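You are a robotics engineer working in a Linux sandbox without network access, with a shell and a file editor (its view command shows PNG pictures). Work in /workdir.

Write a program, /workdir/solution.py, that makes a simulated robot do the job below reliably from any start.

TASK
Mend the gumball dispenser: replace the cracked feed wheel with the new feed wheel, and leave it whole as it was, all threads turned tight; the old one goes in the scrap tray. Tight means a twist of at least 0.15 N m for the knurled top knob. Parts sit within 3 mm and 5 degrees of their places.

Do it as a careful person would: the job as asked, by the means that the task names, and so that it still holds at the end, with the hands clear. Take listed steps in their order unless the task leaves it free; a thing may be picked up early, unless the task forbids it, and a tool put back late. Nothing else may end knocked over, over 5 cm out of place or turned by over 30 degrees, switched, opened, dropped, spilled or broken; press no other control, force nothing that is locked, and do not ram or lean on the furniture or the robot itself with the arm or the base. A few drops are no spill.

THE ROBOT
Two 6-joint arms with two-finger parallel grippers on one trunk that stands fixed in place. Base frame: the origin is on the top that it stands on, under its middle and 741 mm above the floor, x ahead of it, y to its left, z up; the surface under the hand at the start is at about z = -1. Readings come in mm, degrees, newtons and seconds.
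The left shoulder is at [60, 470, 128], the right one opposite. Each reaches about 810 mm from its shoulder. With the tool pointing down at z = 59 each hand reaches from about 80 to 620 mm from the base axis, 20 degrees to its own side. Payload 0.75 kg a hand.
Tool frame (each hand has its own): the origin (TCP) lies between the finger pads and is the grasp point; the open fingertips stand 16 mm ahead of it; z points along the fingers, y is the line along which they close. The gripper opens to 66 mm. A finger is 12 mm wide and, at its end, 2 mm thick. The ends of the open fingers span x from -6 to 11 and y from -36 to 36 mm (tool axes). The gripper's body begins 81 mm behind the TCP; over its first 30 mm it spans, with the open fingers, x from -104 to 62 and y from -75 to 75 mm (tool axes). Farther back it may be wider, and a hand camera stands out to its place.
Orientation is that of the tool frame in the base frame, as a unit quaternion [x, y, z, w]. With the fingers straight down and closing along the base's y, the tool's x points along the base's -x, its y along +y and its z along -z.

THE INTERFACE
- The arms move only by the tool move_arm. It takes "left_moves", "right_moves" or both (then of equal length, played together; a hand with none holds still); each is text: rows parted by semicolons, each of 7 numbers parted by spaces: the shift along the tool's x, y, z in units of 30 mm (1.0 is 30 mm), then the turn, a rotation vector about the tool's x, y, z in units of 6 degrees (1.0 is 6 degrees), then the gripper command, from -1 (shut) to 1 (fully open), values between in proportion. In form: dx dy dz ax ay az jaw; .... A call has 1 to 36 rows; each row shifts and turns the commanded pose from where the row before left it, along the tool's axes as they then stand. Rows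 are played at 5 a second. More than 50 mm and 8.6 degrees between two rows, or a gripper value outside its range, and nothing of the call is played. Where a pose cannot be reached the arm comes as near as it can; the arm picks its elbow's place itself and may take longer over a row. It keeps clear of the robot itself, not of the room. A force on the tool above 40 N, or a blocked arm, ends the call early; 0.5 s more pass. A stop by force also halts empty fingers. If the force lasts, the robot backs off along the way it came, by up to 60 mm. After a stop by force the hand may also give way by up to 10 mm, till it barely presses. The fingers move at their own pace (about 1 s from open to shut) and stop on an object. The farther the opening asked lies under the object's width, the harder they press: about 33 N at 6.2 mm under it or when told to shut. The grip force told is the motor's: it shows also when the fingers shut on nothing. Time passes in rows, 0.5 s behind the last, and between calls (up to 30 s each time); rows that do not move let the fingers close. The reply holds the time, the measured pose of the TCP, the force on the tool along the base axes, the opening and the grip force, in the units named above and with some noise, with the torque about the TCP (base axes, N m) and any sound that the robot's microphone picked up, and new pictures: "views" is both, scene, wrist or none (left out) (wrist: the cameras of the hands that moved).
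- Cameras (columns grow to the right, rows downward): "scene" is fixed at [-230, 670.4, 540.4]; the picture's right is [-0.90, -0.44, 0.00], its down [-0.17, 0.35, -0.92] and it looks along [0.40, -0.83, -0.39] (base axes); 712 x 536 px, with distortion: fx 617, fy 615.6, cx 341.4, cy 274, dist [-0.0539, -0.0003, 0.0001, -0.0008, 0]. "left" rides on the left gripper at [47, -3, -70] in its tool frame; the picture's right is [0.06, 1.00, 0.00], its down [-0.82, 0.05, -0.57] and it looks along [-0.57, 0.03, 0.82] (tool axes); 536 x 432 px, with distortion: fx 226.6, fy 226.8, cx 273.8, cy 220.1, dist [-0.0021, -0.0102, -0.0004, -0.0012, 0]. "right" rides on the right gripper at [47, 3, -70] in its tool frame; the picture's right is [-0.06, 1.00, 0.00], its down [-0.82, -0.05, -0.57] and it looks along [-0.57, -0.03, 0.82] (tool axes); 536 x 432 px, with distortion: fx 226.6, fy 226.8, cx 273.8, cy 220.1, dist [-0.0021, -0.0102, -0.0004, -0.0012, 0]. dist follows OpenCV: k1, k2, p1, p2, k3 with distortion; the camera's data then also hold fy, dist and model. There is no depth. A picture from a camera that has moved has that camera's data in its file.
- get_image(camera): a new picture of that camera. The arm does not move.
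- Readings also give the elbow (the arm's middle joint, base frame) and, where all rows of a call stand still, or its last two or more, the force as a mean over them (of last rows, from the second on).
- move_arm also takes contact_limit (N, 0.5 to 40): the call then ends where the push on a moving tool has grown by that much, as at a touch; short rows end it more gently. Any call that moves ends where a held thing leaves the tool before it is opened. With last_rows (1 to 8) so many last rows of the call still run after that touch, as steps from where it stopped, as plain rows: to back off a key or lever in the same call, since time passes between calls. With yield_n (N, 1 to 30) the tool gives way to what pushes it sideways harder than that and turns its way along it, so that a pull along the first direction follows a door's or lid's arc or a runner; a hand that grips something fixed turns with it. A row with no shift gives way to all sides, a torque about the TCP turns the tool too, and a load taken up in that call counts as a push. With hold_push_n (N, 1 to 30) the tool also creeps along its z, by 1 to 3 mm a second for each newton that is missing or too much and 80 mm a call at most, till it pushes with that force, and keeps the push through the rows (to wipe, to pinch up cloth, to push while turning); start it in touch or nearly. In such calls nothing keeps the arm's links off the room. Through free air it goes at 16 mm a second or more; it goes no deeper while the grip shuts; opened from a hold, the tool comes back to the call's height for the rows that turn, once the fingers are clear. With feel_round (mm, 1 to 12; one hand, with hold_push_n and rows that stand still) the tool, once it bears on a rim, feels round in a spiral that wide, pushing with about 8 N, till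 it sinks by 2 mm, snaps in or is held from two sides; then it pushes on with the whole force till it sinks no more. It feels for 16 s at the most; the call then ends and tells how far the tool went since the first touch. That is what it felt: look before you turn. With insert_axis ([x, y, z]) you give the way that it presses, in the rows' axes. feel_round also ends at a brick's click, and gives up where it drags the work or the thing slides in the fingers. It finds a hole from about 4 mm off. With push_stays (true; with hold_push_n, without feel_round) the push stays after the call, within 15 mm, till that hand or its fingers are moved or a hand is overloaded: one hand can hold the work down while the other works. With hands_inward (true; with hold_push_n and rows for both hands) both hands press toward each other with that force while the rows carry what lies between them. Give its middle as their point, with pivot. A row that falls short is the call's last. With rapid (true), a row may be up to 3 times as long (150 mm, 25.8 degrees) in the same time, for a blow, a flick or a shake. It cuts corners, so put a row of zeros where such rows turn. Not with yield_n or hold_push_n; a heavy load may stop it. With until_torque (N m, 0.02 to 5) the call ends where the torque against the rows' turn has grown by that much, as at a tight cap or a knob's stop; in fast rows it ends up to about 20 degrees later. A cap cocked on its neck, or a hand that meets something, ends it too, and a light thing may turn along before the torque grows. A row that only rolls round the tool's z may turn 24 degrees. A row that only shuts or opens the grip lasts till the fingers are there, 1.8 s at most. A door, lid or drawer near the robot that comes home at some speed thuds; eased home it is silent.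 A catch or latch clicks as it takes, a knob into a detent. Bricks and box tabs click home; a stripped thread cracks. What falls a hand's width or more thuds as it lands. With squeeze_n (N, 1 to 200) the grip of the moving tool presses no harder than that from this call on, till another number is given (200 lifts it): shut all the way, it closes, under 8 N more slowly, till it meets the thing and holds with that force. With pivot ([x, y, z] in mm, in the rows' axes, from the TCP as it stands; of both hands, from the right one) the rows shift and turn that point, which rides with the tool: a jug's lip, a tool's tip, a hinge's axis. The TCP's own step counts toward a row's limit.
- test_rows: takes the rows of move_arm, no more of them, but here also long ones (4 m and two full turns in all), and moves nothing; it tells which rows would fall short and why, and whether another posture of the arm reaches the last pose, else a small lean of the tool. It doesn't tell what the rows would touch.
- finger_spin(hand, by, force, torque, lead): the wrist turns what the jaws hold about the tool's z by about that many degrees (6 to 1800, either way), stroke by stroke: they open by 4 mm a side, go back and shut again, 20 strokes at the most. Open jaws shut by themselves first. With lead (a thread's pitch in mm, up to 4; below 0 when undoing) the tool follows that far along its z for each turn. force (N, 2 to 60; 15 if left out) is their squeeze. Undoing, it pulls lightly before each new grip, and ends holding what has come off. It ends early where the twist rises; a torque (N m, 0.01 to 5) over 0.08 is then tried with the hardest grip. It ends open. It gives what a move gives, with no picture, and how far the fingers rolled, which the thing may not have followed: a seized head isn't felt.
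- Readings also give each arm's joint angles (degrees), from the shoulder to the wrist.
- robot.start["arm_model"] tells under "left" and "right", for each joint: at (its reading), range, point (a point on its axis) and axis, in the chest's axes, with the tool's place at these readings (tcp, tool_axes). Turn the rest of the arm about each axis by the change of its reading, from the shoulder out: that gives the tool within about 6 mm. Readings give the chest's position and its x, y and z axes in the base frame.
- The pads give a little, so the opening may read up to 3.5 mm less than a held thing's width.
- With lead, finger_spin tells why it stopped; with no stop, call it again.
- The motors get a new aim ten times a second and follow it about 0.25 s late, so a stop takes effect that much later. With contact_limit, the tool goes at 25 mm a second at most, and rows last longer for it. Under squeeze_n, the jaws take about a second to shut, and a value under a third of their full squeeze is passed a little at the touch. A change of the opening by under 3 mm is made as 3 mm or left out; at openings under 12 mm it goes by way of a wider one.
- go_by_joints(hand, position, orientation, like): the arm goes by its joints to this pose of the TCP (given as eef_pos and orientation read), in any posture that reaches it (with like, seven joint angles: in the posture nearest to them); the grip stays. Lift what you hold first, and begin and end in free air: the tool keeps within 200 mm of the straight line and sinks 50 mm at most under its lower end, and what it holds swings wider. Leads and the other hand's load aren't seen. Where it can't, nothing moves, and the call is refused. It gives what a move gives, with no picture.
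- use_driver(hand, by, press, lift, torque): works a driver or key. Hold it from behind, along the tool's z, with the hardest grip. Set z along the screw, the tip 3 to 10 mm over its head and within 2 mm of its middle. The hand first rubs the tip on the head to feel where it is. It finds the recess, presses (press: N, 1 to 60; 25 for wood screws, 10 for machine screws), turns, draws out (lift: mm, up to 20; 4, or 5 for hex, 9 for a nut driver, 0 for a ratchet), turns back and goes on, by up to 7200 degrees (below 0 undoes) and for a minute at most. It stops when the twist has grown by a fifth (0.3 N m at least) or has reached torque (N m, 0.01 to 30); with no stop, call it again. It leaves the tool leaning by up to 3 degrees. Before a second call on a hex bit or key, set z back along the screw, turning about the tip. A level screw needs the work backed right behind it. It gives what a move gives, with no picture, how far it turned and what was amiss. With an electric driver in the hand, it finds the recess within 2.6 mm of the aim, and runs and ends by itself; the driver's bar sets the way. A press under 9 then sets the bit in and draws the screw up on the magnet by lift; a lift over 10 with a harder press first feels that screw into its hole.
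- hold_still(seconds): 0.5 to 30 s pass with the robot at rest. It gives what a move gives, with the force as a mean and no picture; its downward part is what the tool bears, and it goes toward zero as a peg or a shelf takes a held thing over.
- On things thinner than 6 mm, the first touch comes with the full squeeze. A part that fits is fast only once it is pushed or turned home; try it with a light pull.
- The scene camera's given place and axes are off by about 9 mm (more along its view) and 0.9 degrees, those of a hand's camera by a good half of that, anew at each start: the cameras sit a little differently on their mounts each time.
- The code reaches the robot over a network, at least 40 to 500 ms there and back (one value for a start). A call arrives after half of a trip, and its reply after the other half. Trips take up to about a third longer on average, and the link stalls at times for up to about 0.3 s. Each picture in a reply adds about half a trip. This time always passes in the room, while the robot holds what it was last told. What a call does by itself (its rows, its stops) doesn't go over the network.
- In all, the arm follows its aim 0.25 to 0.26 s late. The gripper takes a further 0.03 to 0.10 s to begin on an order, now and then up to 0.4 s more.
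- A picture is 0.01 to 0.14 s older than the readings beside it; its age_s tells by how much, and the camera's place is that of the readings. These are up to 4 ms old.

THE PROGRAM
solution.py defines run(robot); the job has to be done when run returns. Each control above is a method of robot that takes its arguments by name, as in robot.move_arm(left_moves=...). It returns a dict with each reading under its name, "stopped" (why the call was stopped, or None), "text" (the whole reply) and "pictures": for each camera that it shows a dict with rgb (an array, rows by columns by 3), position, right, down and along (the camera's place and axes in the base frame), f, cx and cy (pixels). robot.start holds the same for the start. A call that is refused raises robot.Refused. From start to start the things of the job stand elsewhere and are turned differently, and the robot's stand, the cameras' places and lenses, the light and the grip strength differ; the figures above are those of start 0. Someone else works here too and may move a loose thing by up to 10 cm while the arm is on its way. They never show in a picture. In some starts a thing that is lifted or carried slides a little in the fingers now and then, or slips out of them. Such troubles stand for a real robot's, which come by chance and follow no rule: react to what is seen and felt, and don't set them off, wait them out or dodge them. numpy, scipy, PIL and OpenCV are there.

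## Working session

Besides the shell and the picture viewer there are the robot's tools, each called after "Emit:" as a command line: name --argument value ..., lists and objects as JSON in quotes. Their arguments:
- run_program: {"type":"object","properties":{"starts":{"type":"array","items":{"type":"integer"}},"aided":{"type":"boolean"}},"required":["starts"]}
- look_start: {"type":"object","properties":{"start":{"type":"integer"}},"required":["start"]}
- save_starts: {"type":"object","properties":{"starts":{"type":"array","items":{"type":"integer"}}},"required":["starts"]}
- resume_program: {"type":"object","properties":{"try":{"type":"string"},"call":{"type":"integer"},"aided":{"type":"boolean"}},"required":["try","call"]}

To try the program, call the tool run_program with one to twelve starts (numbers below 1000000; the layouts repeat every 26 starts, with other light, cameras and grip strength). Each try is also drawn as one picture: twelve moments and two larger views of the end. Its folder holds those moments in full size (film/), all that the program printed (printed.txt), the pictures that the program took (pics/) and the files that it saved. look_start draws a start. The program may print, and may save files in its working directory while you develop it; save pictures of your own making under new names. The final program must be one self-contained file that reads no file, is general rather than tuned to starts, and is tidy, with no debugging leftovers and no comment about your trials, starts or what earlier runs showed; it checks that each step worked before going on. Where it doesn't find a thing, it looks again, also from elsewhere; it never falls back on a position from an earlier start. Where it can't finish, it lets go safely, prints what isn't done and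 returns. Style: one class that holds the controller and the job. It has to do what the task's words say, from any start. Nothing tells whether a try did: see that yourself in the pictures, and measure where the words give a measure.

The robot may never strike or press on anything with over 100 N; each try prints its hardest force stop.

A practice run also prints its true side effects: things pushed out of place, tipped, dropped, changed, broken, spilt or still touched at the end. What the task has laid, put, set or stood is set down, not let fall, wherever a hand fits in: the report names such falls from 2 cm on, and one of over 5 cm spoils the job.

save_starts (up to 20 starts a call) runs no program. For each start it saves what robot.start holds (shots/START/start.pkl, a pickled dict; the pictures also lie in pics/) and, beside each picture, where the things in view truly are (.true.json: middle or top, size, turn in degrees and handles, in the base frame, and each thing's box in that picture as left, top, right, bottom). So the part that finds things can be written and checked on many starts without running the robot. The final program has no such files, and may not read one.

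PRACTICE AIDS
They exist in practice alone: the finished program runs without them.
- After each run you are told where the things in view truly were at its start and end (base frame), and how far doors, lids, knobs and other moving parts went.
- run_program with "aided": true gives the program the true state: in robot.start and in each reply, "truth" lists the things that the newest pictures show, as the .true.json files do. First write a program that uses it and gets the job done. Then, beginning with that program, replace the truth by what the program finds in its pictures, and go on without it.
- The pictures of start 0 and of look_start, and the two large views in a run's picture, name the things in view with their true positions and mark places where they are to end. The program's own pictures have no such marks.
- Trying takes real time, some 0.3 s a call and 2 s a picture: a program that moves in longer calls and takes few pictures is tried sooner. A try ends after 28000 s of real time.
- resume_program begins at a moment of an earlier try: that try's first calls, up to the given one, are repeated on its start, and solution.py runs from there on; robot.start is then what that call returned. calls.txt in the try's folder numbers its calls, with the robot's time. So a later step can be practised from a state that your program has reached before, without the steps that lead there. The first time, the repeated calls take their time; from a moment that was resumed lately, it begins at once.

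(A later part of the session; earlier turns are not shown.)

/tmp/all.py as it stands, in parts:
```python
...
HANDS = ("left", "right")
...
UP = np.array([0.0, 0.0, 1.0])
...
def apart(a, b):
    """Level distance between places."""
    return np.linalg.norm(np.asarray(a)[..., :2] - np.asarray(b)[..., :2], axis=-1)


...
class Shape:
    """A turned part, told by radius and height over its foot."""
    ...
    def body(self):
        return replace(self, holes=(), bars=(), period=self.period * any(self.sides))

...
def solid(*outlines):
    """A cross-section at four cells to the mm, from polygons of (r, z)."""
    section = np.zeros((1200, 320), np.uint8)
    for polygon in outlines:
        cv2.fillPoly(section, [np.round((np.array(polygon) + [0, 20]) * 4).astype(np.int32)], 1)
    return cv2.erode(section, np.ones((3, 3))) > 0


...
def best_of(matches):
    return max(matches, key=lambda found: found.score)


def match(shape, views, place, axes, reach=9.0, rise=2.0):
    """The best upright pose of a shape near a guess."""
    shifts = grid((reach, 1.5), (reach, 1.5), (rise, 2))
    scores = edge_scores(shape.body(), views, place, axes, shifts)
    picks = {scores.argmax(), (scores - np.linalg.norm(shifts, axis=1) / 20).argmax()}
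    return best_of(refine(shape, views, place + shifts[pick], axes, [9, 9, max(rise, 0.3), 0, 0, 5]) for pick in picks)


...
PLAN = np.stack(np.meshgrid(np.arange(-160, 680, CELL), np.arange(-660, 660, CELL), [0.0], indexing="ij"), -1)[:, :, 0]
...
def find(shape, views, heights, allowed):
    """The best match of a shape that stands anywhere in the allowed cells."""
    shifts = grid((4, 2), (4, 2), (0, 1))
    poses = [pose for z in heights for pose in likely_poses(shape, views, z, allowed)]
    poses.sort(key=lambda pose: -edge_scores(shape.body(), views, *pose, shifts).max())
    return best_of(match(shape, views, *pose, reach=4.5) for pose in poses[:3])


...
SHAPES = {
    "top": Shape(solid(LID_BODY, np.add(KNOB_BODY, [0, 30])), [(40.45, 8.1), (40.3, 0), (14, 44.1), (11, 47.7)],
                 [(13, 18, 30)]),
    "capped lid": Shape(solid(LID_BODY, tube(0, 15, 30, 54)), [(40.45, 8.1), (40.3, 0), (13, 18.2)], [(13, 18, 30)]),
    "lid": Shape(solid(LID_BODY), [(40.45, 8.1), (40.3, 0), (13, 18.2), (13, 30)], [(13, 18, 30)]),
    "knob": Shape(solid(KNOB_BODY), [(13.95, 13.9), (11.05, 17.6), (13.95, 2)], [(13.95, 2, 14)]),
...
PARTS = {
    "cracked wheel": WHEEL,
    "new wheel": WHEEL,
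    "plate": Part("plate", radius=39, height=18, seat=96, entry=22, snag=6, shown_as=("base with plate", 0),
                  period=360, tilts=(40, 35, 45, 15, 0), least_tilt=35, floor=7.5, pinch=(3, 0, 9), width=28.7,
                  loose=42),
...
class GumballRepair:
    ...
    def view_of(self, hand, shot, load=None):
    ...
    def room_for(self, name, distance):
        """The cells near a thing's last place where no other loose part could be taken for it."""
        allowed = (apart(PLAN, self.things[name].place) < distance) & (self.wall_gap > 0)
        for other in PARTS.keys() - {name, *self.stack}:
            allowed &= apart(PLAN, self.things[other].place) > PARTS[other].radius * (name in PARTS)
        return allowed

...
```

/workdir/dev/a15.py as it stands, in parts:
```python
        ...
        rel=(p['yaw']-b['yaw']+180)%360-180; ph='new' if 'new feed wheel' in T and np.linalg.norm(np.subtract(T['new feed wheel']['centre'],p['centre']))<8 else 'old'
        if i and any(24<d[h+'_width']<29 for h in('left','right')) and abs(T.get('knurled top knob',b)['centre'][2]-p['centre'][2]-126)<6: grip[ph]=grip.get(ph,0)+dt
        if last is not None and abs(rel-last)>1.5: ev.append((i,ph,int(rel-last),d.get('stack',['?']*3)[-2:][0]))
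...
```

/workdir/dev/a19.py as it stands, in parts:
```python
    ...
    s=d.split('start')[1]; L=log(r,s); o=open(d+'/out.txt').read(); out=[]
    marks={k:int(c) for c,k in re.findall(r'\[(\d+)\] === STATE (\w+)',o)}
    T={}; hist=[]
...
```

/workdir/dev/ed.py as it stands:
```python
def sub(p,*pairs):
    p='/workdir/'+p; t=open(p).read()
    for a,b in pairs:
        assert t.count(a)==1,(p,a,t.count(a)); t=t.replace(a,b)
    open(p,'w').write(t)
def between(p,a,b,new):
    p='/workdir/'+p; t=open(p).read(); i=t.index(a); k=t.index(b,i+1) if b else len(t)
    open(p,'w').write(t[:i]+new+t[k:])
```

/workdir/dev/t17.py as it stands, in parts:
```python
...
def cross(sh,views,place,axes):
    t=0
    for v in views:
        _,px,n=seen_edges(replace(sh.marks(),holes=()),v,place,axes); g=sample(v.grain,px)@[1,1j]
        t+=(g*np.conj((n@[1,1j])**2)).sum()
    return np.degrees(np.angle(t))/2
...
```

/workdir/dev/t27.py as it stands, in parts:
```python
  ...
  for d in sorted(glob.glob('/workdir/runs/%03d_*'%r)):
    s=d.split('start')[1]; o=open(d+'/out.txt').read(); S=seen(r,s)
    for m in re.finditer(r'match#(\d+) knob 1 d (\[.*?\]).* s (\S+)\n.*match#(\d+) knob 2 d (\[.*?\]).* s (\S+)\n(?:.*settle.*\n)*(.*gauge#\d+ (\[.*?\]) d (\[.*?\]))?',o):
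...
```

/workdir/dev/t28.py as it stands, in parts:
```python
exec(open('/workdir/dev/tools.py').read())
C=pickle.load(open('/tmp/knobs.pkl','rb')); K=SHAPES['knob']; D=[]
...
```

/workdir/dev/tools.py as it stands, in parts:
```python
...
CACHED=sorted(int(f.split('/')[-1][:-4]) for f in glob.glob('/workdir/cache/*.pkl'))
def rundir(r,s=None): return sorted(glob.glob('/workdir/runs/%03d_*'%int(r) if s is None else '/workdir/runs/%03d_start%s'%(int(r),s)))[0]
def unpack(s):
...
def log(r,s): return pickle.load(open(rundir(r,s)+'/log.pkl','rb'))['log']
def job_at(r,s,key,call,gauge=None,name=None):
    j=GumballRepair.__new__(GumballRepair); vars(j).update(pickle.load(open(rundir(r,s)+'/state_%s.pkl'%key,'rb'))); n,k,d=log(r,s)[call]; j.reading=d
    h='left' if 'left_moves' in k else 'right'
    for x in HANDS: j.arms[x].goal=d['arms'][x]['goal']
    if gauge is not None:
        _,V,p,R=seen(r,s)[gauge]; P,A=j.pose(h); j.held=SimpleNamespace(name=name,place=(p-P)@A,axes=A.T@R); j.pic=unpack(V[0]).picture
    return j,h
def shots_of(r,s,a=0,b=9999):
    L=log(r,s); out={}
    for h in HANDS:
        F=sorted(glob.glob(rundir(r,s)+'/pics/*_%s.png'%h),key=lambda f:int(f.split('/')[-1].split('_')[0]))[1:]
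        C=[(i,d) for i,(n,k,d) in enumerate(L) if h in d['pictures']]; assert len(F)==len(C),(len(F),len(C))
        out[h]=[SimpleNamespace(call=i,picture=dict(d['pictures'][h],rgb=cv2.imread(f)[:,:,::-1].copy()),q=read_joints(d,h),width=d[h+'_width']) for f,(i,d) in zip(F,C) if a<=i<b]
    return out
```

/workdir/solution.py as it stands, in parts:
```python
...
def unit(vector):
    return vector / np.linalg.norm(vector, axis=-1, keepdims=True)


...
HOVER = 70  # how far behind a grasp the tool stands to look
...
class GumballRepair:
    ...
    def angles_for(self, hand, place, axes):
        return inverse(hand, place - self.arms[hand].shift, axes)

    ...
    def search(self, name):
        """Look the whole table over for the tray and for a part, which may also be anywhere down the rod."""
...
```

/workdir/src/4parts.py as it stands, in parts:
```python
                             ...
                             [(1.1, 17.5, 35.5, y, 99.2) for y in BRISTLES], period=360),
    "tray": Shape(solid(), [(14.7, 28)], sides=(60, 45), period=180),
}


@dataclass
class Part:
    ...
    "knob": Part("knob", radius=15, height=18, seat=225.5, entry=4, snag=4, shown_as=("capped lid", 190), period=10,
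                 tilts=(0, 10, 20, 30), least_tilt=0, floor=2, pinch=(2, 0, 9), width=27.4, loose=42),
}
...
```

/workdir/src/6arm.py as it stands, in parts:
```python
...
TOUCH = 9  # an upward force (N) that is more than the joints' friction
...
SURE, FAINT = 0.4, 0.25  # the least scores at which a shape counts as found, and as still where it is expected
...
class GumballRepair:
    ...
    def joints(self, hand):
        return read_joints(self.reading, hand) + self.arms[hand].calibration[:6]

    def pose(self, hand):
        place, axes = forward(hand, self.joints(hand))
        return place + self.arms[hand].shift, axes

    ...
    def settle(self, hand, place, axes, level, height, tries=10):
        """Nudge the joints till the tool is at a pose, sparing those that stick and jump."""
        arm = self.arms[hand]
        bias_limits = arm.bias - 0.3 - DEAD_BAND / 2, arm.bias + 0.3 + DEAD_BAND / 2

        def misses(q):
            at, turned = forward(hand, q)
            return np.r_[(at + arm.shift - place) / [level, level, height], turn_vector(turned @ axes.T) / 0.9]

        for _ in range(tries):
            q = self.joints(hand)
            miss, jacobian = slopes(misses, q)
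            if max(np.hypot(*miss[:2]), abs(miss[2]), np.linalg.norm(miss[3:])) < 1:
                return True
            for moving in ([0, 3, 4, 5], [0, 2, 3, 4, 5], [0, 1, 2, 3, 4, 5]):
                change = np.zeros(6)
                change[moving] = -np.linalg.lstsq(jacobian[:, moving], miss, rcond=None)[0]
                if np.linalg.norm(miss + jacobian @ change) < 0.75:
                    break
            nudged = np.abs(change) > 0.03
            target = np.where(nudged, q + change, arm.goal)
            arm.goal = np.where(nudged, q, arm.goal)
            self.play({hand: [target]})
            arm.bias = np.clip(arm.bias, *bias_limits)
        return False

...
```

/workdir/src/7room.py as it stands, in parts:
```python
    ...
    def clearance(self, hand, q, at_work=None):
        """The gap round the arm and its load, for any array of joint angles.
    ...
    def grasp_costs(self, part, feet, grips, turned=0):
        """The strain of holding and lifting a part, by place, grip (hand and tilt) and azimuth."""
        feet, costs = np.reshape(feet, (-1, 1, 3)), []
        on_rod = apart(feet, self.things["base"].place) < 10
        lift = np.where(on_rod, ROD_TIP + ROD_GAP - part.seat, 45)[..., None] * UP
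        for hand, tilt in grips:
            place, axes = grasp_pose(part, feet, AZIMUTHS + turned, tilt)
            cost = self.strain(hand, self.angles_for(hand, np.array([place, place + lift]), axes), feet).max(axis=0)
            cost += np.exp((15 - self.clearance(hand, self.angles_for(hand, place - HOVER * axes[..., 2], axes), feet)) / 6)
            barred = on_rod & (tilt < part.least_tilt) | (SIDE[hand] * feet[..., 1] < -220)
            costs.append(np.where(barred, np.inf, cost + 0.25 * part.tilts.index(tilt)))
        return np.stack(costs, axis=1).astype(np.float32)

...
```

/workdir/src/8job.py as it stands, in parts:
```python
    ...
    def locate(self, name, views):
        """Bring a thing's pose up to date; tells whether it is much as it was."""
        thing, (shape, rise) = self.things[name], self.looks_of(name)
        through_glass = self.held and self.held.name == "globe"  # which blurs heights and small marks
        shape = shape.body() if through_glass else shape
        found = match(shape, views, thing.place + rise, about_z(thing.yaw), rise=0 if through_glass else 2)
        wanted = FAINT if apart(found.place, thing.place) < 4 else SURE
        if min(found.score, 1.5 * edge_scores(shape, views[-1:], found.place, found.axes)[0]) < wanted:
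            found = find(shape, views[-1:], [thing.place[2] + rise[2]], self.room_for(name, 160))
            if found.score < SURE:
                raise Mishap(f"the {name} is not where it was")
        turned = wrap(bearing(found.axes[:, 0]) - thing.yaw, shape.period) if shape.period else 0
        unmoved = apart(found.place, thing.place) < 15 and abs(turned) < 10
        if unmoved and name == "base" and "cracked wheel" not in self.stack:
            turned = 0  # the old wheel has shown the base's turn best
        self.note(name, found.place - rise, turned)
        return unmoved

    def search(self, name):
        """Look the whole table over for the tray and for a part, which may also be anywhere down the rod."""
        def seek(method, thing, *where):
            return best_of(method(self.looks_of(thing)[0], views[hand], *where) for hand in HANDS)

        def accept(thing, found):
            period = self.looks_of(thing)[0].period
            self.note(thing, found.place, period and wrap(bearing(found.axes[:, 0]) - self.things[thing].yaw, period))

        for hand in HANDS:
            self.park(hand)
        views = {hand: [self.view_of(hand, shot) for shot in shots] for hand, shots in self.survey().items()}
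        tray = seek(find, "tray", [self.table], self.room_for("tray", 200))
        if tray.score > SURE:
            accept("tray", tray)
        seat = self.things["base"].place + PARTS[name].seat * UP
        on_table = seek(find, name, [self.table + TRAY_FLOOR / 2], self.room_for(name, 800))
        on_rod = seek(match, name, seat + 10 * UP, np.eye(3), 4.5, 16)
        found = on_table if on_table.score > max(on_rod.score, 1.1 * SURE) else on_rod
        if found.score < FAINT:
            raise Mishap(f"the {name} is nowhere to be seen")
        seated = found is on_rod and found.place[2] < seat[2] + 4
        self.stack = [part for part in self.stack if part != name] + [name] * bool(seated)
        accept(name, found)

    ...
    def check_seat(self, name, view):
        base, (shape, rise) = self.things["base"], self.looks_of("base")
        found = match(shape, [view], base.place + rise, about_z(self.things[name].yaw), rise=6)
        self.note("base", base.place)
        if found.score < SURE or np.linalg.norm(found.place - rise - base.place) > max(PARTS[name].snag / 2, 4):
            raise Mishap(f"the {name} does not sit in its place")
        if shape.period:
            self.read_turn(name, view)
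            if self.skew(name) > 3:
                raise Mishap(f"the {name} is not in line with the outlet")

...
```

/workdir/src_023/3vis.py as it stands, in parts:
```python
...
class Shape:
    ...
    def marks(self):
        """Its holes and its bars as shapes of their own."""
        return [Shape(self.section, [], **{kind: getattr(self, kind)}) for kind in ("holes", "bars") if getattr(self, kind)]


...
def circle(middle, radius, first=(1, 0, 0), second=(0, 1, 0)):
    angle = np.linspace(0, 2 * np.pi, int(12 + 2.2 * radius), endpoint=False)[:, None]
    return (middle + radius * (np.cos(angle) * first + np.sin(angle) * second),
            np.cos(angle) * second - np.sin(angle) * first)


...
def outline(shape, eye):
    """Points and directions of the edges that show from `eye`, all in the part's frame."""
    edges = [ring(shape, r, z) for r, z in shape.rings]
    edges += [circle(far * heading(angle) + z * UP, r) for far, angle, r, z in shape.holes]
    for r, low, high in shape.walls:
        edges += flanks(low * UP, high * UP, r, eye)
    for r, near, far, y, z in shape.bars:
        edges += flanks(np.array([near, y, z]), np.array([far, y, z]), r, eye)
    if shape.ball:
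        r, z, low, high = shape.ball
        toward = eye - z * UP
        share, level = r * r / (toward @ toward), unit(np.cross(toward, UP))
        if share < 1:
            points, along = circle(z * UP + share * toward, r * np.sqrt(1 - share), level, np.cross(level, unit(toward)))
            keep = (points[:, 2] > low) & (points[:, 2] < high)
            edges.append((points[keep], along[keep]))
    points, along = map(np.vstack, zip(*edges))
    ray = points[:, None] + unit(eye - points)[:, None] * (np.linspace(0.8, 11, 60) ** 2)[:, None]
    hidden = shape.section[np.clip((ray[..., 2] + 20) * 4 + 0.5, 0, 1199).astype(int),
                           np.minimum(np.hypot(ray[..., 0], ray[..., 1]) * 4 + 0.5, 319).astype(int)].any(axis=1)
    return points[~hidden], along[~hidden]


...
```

```bash
cd /workdir && cat > dev/t29.py <<'E'
exec(open('/workdir/dev/tools.py').read())
import re,warnings; warnings.simplefilter('ignore')
K=SHAPES['knob']; top,mid,low=(11.05,17.6),(13.95,13.9),(13.95,2)
X=dict(now=K,top3=replace(K,rings=[mid,top,top,top,low]),top3first=replace(K,rings=[top,top,top,mid,low]))
cases=[]
for r in (20,22,23,26):
  for d in sorted(glob.glob('/workdir/runs/%03d_*'%r)):
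    s=d.split('start')[1]; o=open(d+'/out.txt').read()
    for m in re.finditer(r'\[(\d+)\] SEARCH',o):
        a=int(m[1]); L=log(r,s); T={}
        for _,k,e in L[:a+28]: T.update({t['name']:t for t in e.get('truth') or [] if 'centre' in t})
        c=np.array(T['knurled top knob']['centre'])
        if c[2]>40 or (r,s) in cases: continue
        cases.append((r,s)); key=re.findall(r'STATE (\w+)',o[:m.start()])[-1]
        j,h=job_at(r,s,key,a); S=shots_of(r,s,a,a+30); V={h:[j.view_of(h,x) for x in S[h][:12]] for h in HANDS}
        ok=j.room_for('knob',800); out=[]
        for tag,sh in X.items():
            t=best_of(find(sh,V[h],[j.table+2],ok) for h in HANDS); n=best_of(find(sh,V[h],[j.table+2],ok&(apart(PLAN,c)>40)) for h in HANDS)
            out.append('%s %.0fmm %.2f next %.2f |'%(tag,apart(t.place,c),t.score,n.score))
        print(r,s,*out,flush=True)
E
timeout 560 python3 dev/t29.py
```

```text
20 0 now 3mm 0.61 next 0.30 | top3 4mm 0.66 next 0.47 | top3first 4mm 0.66 next 0.47 |
20 28 now 3mm 0.61 next 0.34 | top3 3mm 0.61 next 0.34 | top3first 3mm 0.61 next 0.52 |
22 1 now 2mm 0.46 next 0.37 | top3 181mm 0.56 next 0.56 | top3first 181mm 0.56 next 0.56 |
22 3 now 5mm 0.67 next 0.31 | top3 5mm 0.65 next 0.34 | top3first 5mm 0.65 next 0.47 |
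22 4 now 5mm 0.49 next 0.32 | top3 5mm 0.52 next 0.30 | top3first 5mm 0.52 next 0.34 |
22 6 now 5mm 0.64 next 0.29 | top3 5mm 0.62 next 0.30 | top3first 5mm 0.62 next 0.30 |
22 7 now 3mm 0.60 next 0.40 | top3 552mm 0.60 next 0.60 | top3first 552mm 0.60 next 0.60 |
22 8 now 8mm 0.55 next 0.32 | top3 7mm 0.54 next 0.30 | top3first 7mm 0.54 next 0.31 |
23 11 now 4mm 0.58 next 0.28 | top3 4mm 0.53 next 0.24 | top3first 4mm 0.53 next 0.30 |
23 12 now 3mm 0.48 next 0.30 | top3 3mm 0.52 next 0.28 | top3first 3mm 0.52 next 0.27 |
23 2 now 3mm 0.56 next 0.34 | top3 3mm 0.56 next 0.37 | top3first 3mm 0.56 next 0.52 |
23 9 now 8mm 0.56 next 0.37 | top3 8mm 0.56 next 0.36 | top3first 8mm 0.57 next 0.36 |
26 15 now 4mm 0.39 next 0.31 | top3 6mm 0.40 next 0.38 | top3first 6mm 0.41 next 0.37 |
26 22 now 1mm 0.57 next 0.41 | top3 1mm 0.52 next 0.41 | top3first 1mm 0.52 next 0.39 |
```

```bash
cd /workdir && cat > dev/t30.py <<'E'
exec(open('/workdir/dev/tools.py').read())
import re,warnings; warnings.simplefilter('ignore')
full={'knob':'knurled top knob','lid':'globe lid','globe':'gumball globe','plate':'brush plate','new wheel':'new feed wheel','cracked wheel':'cracked feed wheel'}
for r in map(int,sys.argv[1:]):
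  for d in sorted(glob.glob('/workdir/runs/%03d_*'%r)):
    s=d.split('start')[1]; o=open(d+'/out.txt').read(); last=None
    for m in re.finditer(r'\[(\d+)\] SEARCH (.*)',o):
        a=int(m[1]); name=m[2]; L=log(r,s); T={}
        for _,k,e in L[:a+28]: T.update({t['name']:t for t in e.get('truth') or [] if 'centre' in t})
        c=np.array(T[full[name]]['centre'])
        if last is not None and np.linalg.norm(c-last)<5: continue
        last=c; key=re.findall(r'STATE (\w+)',o[:m.start()])[-1]
        j,h=job_at(r,s,key,a); S=shots_of(r,s,a,a+30); V={h:[j.view_of(h,x) for x in S[h][:12]] for h in HANDS}; sh=SHAPES[PARTS[name].shape]
        seat=j.things['base'].place+PARTS[name].seat*UP
        t=best_of(find(sh,V[h],[j.table+2],j.room_for(name,800)) for h in HANDS); n=best_of(match(sh,V[h],seat+10*UP,np.eye(3),4.5,16) for h in HANDS)
        print(r,s,name,c,T[full[name]]['tilt'],'table %.0fmm %.2f'%(apart(t.place,c),t.score),'rod dz %.1f %.2f'%(n.place[2]-seat[2],n.score),flush=True)
E
timeout 570 python3 dev/t30.py 20 22 23 26
```

```text
20 0 plate [162. -12. 104.] 0 table 149mm 0.34 rod dz -0.6 0.53
20 27 knob [  79. -126.  233.] 0 table 348mm 0.35 rod dz -0.5 0.31
20 28 new wheel [285. -82.  98.] 0 table 281mm 0.27 rod dz 0.5 0.64
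20 28 globe [ 512. -101.   49.] 0 table 4mm 0.65 rod dz 1.7 0.32
22 1 new wheel [ 199. -262.   13.] 0 table 1mm 0.80 rod dz 2.5 0.38
22 1 lid [372. -16.  13.] 0 table 2mm 0.80 rod dz -2.6 0.26
22 3 globe [449.  42.  47.] 0 table 8mm 0.68 rod dz 12.6 0.36
22 4 globe [459. 123.  51.] 0 table 5mm 0.67 rod dz -0.2 0.32
22 6 globe [250. -16. 137.] 0 table 242mm 0.30 rod dz 0.5 0.65
22 7 knob [428. 176.   7.] 0 table 3mm 0.60 rod dz 27.9 0.10
22 7 globe [507.   9.  52.] 0 table 7mm 0.59 rod dz 9.8 0.34
22 8 knob [461. -87.   1.] 0 table 8mm 0.55 rod dz -5.4 0.11
23 11 new wheel [  8. 135. 101.] 0 table 141mm 0.26 rod dz 0.9 0.70
23 12 lid [294.  58.  14.] 0 table 1mm 0.72 rod dz 3.6 0.18
23 2 plate [284. -84. 102.] 0 table 289mm 0.35 rod dz 1.0 0.54
23 9 lid [467. 170.  12.] 0 table 5mm 0.70 rod dz 2.5 0.20
23 9 plate [183. -71. 102.] 0 table 210mm 0.32 rod dz -0.0 0.50
26 15 plate [314. 405.  -1.] 0 table 3mm 0.59 rod dz -2.4 0.43
26 22 knob [-21. 205.   3.] 0 table 1mm 0.57 rod dz -6.3 0.11
26 22 knob [208.  41. 229.] 0 table 57mm 0.42 rod dz 0.8 0.54
```

```bash
cd /workdir && python3 - <<'E'
exec(open('/workdir/dev/ed.py').read())
sub('src/4parts.py',('''    "tray": Shape(solid(), [(14.7, 28)], sides=(60, 45), period=180),
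}
''','''    "tray": Shape(solid(), [(14.7, 28)], sides=(60, 45), period=180),
}
# From close by the knob's flanks mirror the table, so the edge of its top has to count for more.
KNOB_CLOSE_UP = replace(SHAPES["knob"], rings=SHAPES["knob"].rings + 2 * [(11.05, 17.6)])
'''),("floor=2, pinch=(2, 0, 9)","floor=3, pinch=(2, 0, 9)"))
sub('src/8job.py',("        shape = shape.body() if through_glass else shape\n","        shape = KNOB_CLOSE_UP if name == \"knob\" else shape.body() if through_glass else shape\n"),
("""        found = on_table if on_table.score > max(on_rod.score, 1.1 * SURE) else on_rod
""","""        rival = max(on_rod.score, 1.1 * SURE) if on_rod.score > FAINT else 0.9 * SURE
        found = on_table if on_table.score > rival else on_rod
"""),
("np.linalg.norm(found.place - rise - base.place) > max","abs(found.place - rise - base.place)[2] > max"))
sub('src/6arm.py',("""        for _ in range(tries):
            q = self.joints(hand)
""","""        for _ in range(tries):
            if self.reading[hand + "_wrist_force"][2] > 1.3 * TOUCH:  # it bears on something: go no deeper
                place = np.r_[place[:2], max(place[2], self.pose(hand)[0][2] + height)]
            q = self.joints(hand)
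"""))
E
cat src/2cal.py; cat src/[1-8]*.py > /tmp/final.py; python3 -m pyflakes /tmp/final.py 2>&1 | head; awk 'length>120{print FILENAME":"FNR": "length}' src/*.py
```

```text
# ------------------------------------------------------------------- cameras and self-calibration

FINGER_CORNER = np.array([-2.1, 33.0, 15.65])  # inner corner of an open fingertip, tool frame
FINGER_HULL = np.array([[-2.1, 0, 15.7], [6.5, 0, 15.7], [6.5, 2.5, 15.7], [-18, 0, -75],
                        [22, 0, -50], [22, 16, -40], [25, 20, -55], [-18, 20, -75],
                        [25, 10, -46], [25, 30, -46], [25, 30, -62], [25, 10, -62]])
CALIBRATION_SPREAD = np.array([0.01, 0.3, 0.4, 3, 3, 3, 6, 6, 6, 0.6, 0.6, 0.6])


def project(picture, camera, points):
    """Pixels of points, seen by a camera given as (place, axes)."""
    local = (points - camera[0]) @ camera[1]
    depth = np.maximum(local[..., 2], 1e-3)
    x, y = (np.clip(local[..., i] / depth, -1.45, 1.45) for i in (0, 1))
    k1, k2, p1, p2, k3 = picture["dist"]
    r2 = x * x + y * y
    gain = 1 + r2 * (k1 + r2 * (k2 + r2 * k3))
    return np.stack([picture["cx"] + picture["f"] * (x * gain + 2 * p1 * x * y + p2 * (r2 + 2 * x * x)),
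                     picture["cy"] + picture["fy"] * (y * gain + p1 * (r2 + 2 * y * y) + 2 * p2 * x * y)], -1)


def sight_lines(picture, pixels):
    """Unit directions of pixels in the camera's axes."""
    lens = np.array([[picture["f"], 0, picture["cx"]], [0, picture["fy"], picture["cy"]], [0, 0, 1]])
    flat = cv2.undistortPoints(np.asarray(pixels, float).reshape(-1, 1, 2), lens, np.asarray(picture["dist"], float))
    return unit(np.c_[flat[:, 0], np.ones(len(flat))])


def sample(image, pixels):
    """Interpolated values of an image; zero outside it."""
    flat = pixels.reshape(-1, 2).astype(np.float32)
    padded = np.resize(flat, (len(flat) // 1000 + 1, 1000, 2))
    values = cv2.remap(image, padded, None, cv2.INTER_LINEAR)
    return values.reshape(-1, *image.shape[2:])[:len(flat)].reshape(pixels.shape[:-1] + image.shape[2:])


def told_camera(picture):
    axes = np.c_[picture["right"], picture["down"], picture["along"]]
    return np.asarray(picture["position"], float), Rotation.from_matrix(axes).as_matrix()


def camera_mount(nominal, calibration):
    return nominal[0] + calibration[6:9], turn(calibration[9:]) @ nominal[1]


def hand_camera(hand, q, nominal, calibration):
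    place, axes = forward(hand, q + calibration[:6])
    shift, mount = camera_mount(nominal, calibration)
    return place + axes @ shift, axes @ mount


def find_fingers(pictures):
    """The open fingers stay dark in all pictures: their mask and the pixels of their tip corners."""
    grey = np.array([p["rgb"].mean(axis=2) for p in pictures], np.float32)
    bright = np.sort(grey, axis=0)[len(grey) // 2:].mean(axis=0)
    rows, columns = bright.shape
    middle = bright[rows // 3:2 * rows // 3, columns // 5:4 * columns // 5]
    dark = ndimage.binary_opening(bright < np.mean(np.percentile(middle, [8, 70])) - 8, iterations=2)
    labels = ndimage.label(dark & (np.arange(columns) != columns // 2))[0]  # the gripper's rail may join them
    mask, corners = np.zeros(dark.shape, bool), []
    for inward, half in ((1, labels[rows // 2:, :columns // 2]), (-1, labels[rows // 2:, columns // 2:])):
        finger = labels == np.bincount(half[half > 0]).argmax()
        mask |= finger
        span = np.flatnonzero(finger[:3 * rows // 4, columns // 5:4 * columns // 5].any(axis=1))
        edge = []
        for row in span:
            last = np.flatnonzero(finger[row])[::inward][-1]
            strip = bright[row, last + inward * np.arange(-3, 6)]
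            share = np.clip((strip[-2:].mean() - strip) / max(strip[-2:].mean() - strip[:2].min(), 1), 0, 1)
            edge.append(last + inward * (share.sum() - 3.5))
        edge = np.array(edge)
        row = span[np.argmax(ndimage.median_filter(inward * edge + 0.12 * span, 7))]
        for _ in range(2):
            tip, side = (np.polyfit(span[near], edge[near], 1)
                         for near in (abs(span - row + 8.5) < 6.5, abs(span - row - 22) < 19))
            row = np.clip(np.roots(tip - side)[0], row - 3, row + 3)
        corners.append([np.polyval(side, row), row])
    return ndimage.binary_dilation(ndimage.binary_fill_holes(mask), iterations=4), np.array(corners)


def finger_mask(picture, mount, width):
    """The pixels that the fingers cover at an opening."""
    mask = np.zeros(picture["rgb"].shape[:2], np.uint8)
    for side in (-1, 1):
        local = ((FINGER_HULL + [0, width / 2, 0]) * [1, side, 1] - mount[0]) @ mount[1]
        pixels = local[:, :2] / np.maximum(local[:, 2:], 1) * picture["f"] + [picture["cx"], picture["cy"]]
        for piece in (pixels[:8], pixels[8:]):
            cv2.fillConvexPoly(mask, cv2.convexHull(pixels.round().astype(np.int32)), 1)
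    return ndimage.binary_dilation(mask, iterations=3)


def match_features(pictures, fingers):
    """Features that two pictures share: the pictures' numbers and the two sight lines."""
    sift = cv2.SIFT_create(1800, contrastThreshold=0.012, enable_precise_upscale=True)
    free = (~ndimage.binary_dilation(fingers, iterations=4)).astype(np.uint8)
    lines, marks = [], []
    for picture in pictures:
        keys, mark = sift.detectAndCompute(cv2.cvtColor(picture["rgb"], cv2.COLOR_RGB2GRAY), free)
        lines.append(sight_lines(picture, [key.pt for key in keys]))
        marks.append(np.sqrt(mark / mark.sum(axis=1, keepdims=True)))
    found = []
    for i, j in itertools.combinations(range(len(pictures)), 2):
        unlike = 1 - marks[i] @ marks[j].T
        best, two = unlike.argmin(axis=1), np.partition(unlike, 1, axis=1)
        sure = np.flatnonzero(two[:, 0] < 0.55 * two[:, 1])
        if len(sure) >= 12:
            found.append((np.full(len(sure), i), np.full(len(sure), j), lines[i][sure], lines[j][best[sure]]))
    return [np.concatenate(column) for column in zip(*found)]


def calibrate(hand, views, nominal, fingers, corners):
    """Joint offsets and camera mount errors that make the sight lines of shared features meet.

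    Also gives the number of features that agree with them.
    """
    first, second, lines_a, lines_b = match_features([v.picture for v in views], fingers)
    tips = FINGER_CORNER * [[1, -1, 1], [1, 1, 1]]
    picture = views[0].picture

    def misses(calibration):
        places, axes = map(np.array, zip(*(hand_camera(hand, v.q, nominal, calibration) for v in views)))
        a, b = np.einsum("nij,nj->ni", axes[first], lines_a), np.einsum("nij,nj->ni", axes[second], lines_b)
        base = places[second] - places[first]
        across_a, across_b = np.cross(base, a), np.cross(base, b)
        gap = (across_a * b).sum(axis=1) / np.sqrt((across_a ** 2 + across_b ** 2).sum(axis=1) + 1)
        tip_miss = project(picture, camera_mount(nominal, calibration), tips) - corners
        return np.r_[gap * picture["f"], tip_miss.ravel() * 5, calibration / CALIBRATION_SPREAD]

    calibration, count = np.zeros(12), len(first)
    for scale in (16, 8, 8, 4, 4, 2, 2, 1, 1, 0.6, 0.6, 0.5, 0.5, 0.5, 0.5, 0.5):
        miss, jacobian = slopes(misses, calibration)
        weight = np.ones(len(miss))
        weight[:count] = 0.7 / scale / (1 + (miss[:count] / (1.5 * scale)) ** 2)
        calibration -= np.linalg.lstsq(jacobian * weight[:, None], miss * weight, rcond=None)[0]
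    return calibration, int((np.abs(miss[:count]) < 0.5).sum())

python3.13: No module named pyflakes
src/3vis.py:23: 124
src/3vis.py:74: 121
src/7room.py:176: 124
```

```bash
cd /workdir && python3 - <<'E'
exec(open('/workdir/dev/ed.py').read())
sub('src/3vis.py',("""        return [Shape(self.section, [], **{kind: getattr(self, kind)}) for kind in ("holes", "bars") if getattr(self, kind)]
""","""        shapes = Shape(self.section, [], holes=self.holes), Shape(self.section, [], bars=self.bars)
        return [shape for shape in shapes if shape.holes or shape.bars]
"""),("""            points, along = circle(z * UP + share * toward, r * np.sqrt(1 - share), level, np.cross(level, unit(toward)))
""","""            upward = np.cross(level, unit(toward))
            points, along = circle(z * UP + share * toward, r * np.sqrt(1 - share), level, upward)
"""))
sub('src/7room.py',("""            cost += np.exp((15 - self.clearance(hand, self.angles_for(hand, place - HOVER * axes[..., 2], axes), feet)) / 6)
""","""            hovering = self.angles_for(hand, place - HOVER * axes[..., 2], axes)
            cost += np.exp((15 - self.clearance(hand, hovering, feet)) / 6)
"""))
E
cat src/[1-8]*.py > solution.py && python3 - <<'E'
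import ast,re,collections
t=open('/workdir/solution.py').read(); tree=ast.parse(t)
names=[n.name for n in ast.walk(tree) if isinstance(n,(ast.FunctionDef,ast.ClassDef))]+[x.id for n in tree.body if isinstance(n,ast.Assign) for x in ast.walk(n.targets[0]) if isinstance(x,ast.Name)]
print('unused:',[n for n in names if len(re.findall(r'\b%s\b'%n,t))<2], len(t.split('\n')))
print([l for l in t.split('\n') if re.search(r'truth|open\(|pickle|start \d|trial\b',l)])
exec(t)
E
cp solution.py final_a.py
```

```text
unused: ['run', '__init__'] 1556
['            def across(trial):', '                at, turned = posed(trial)']
```

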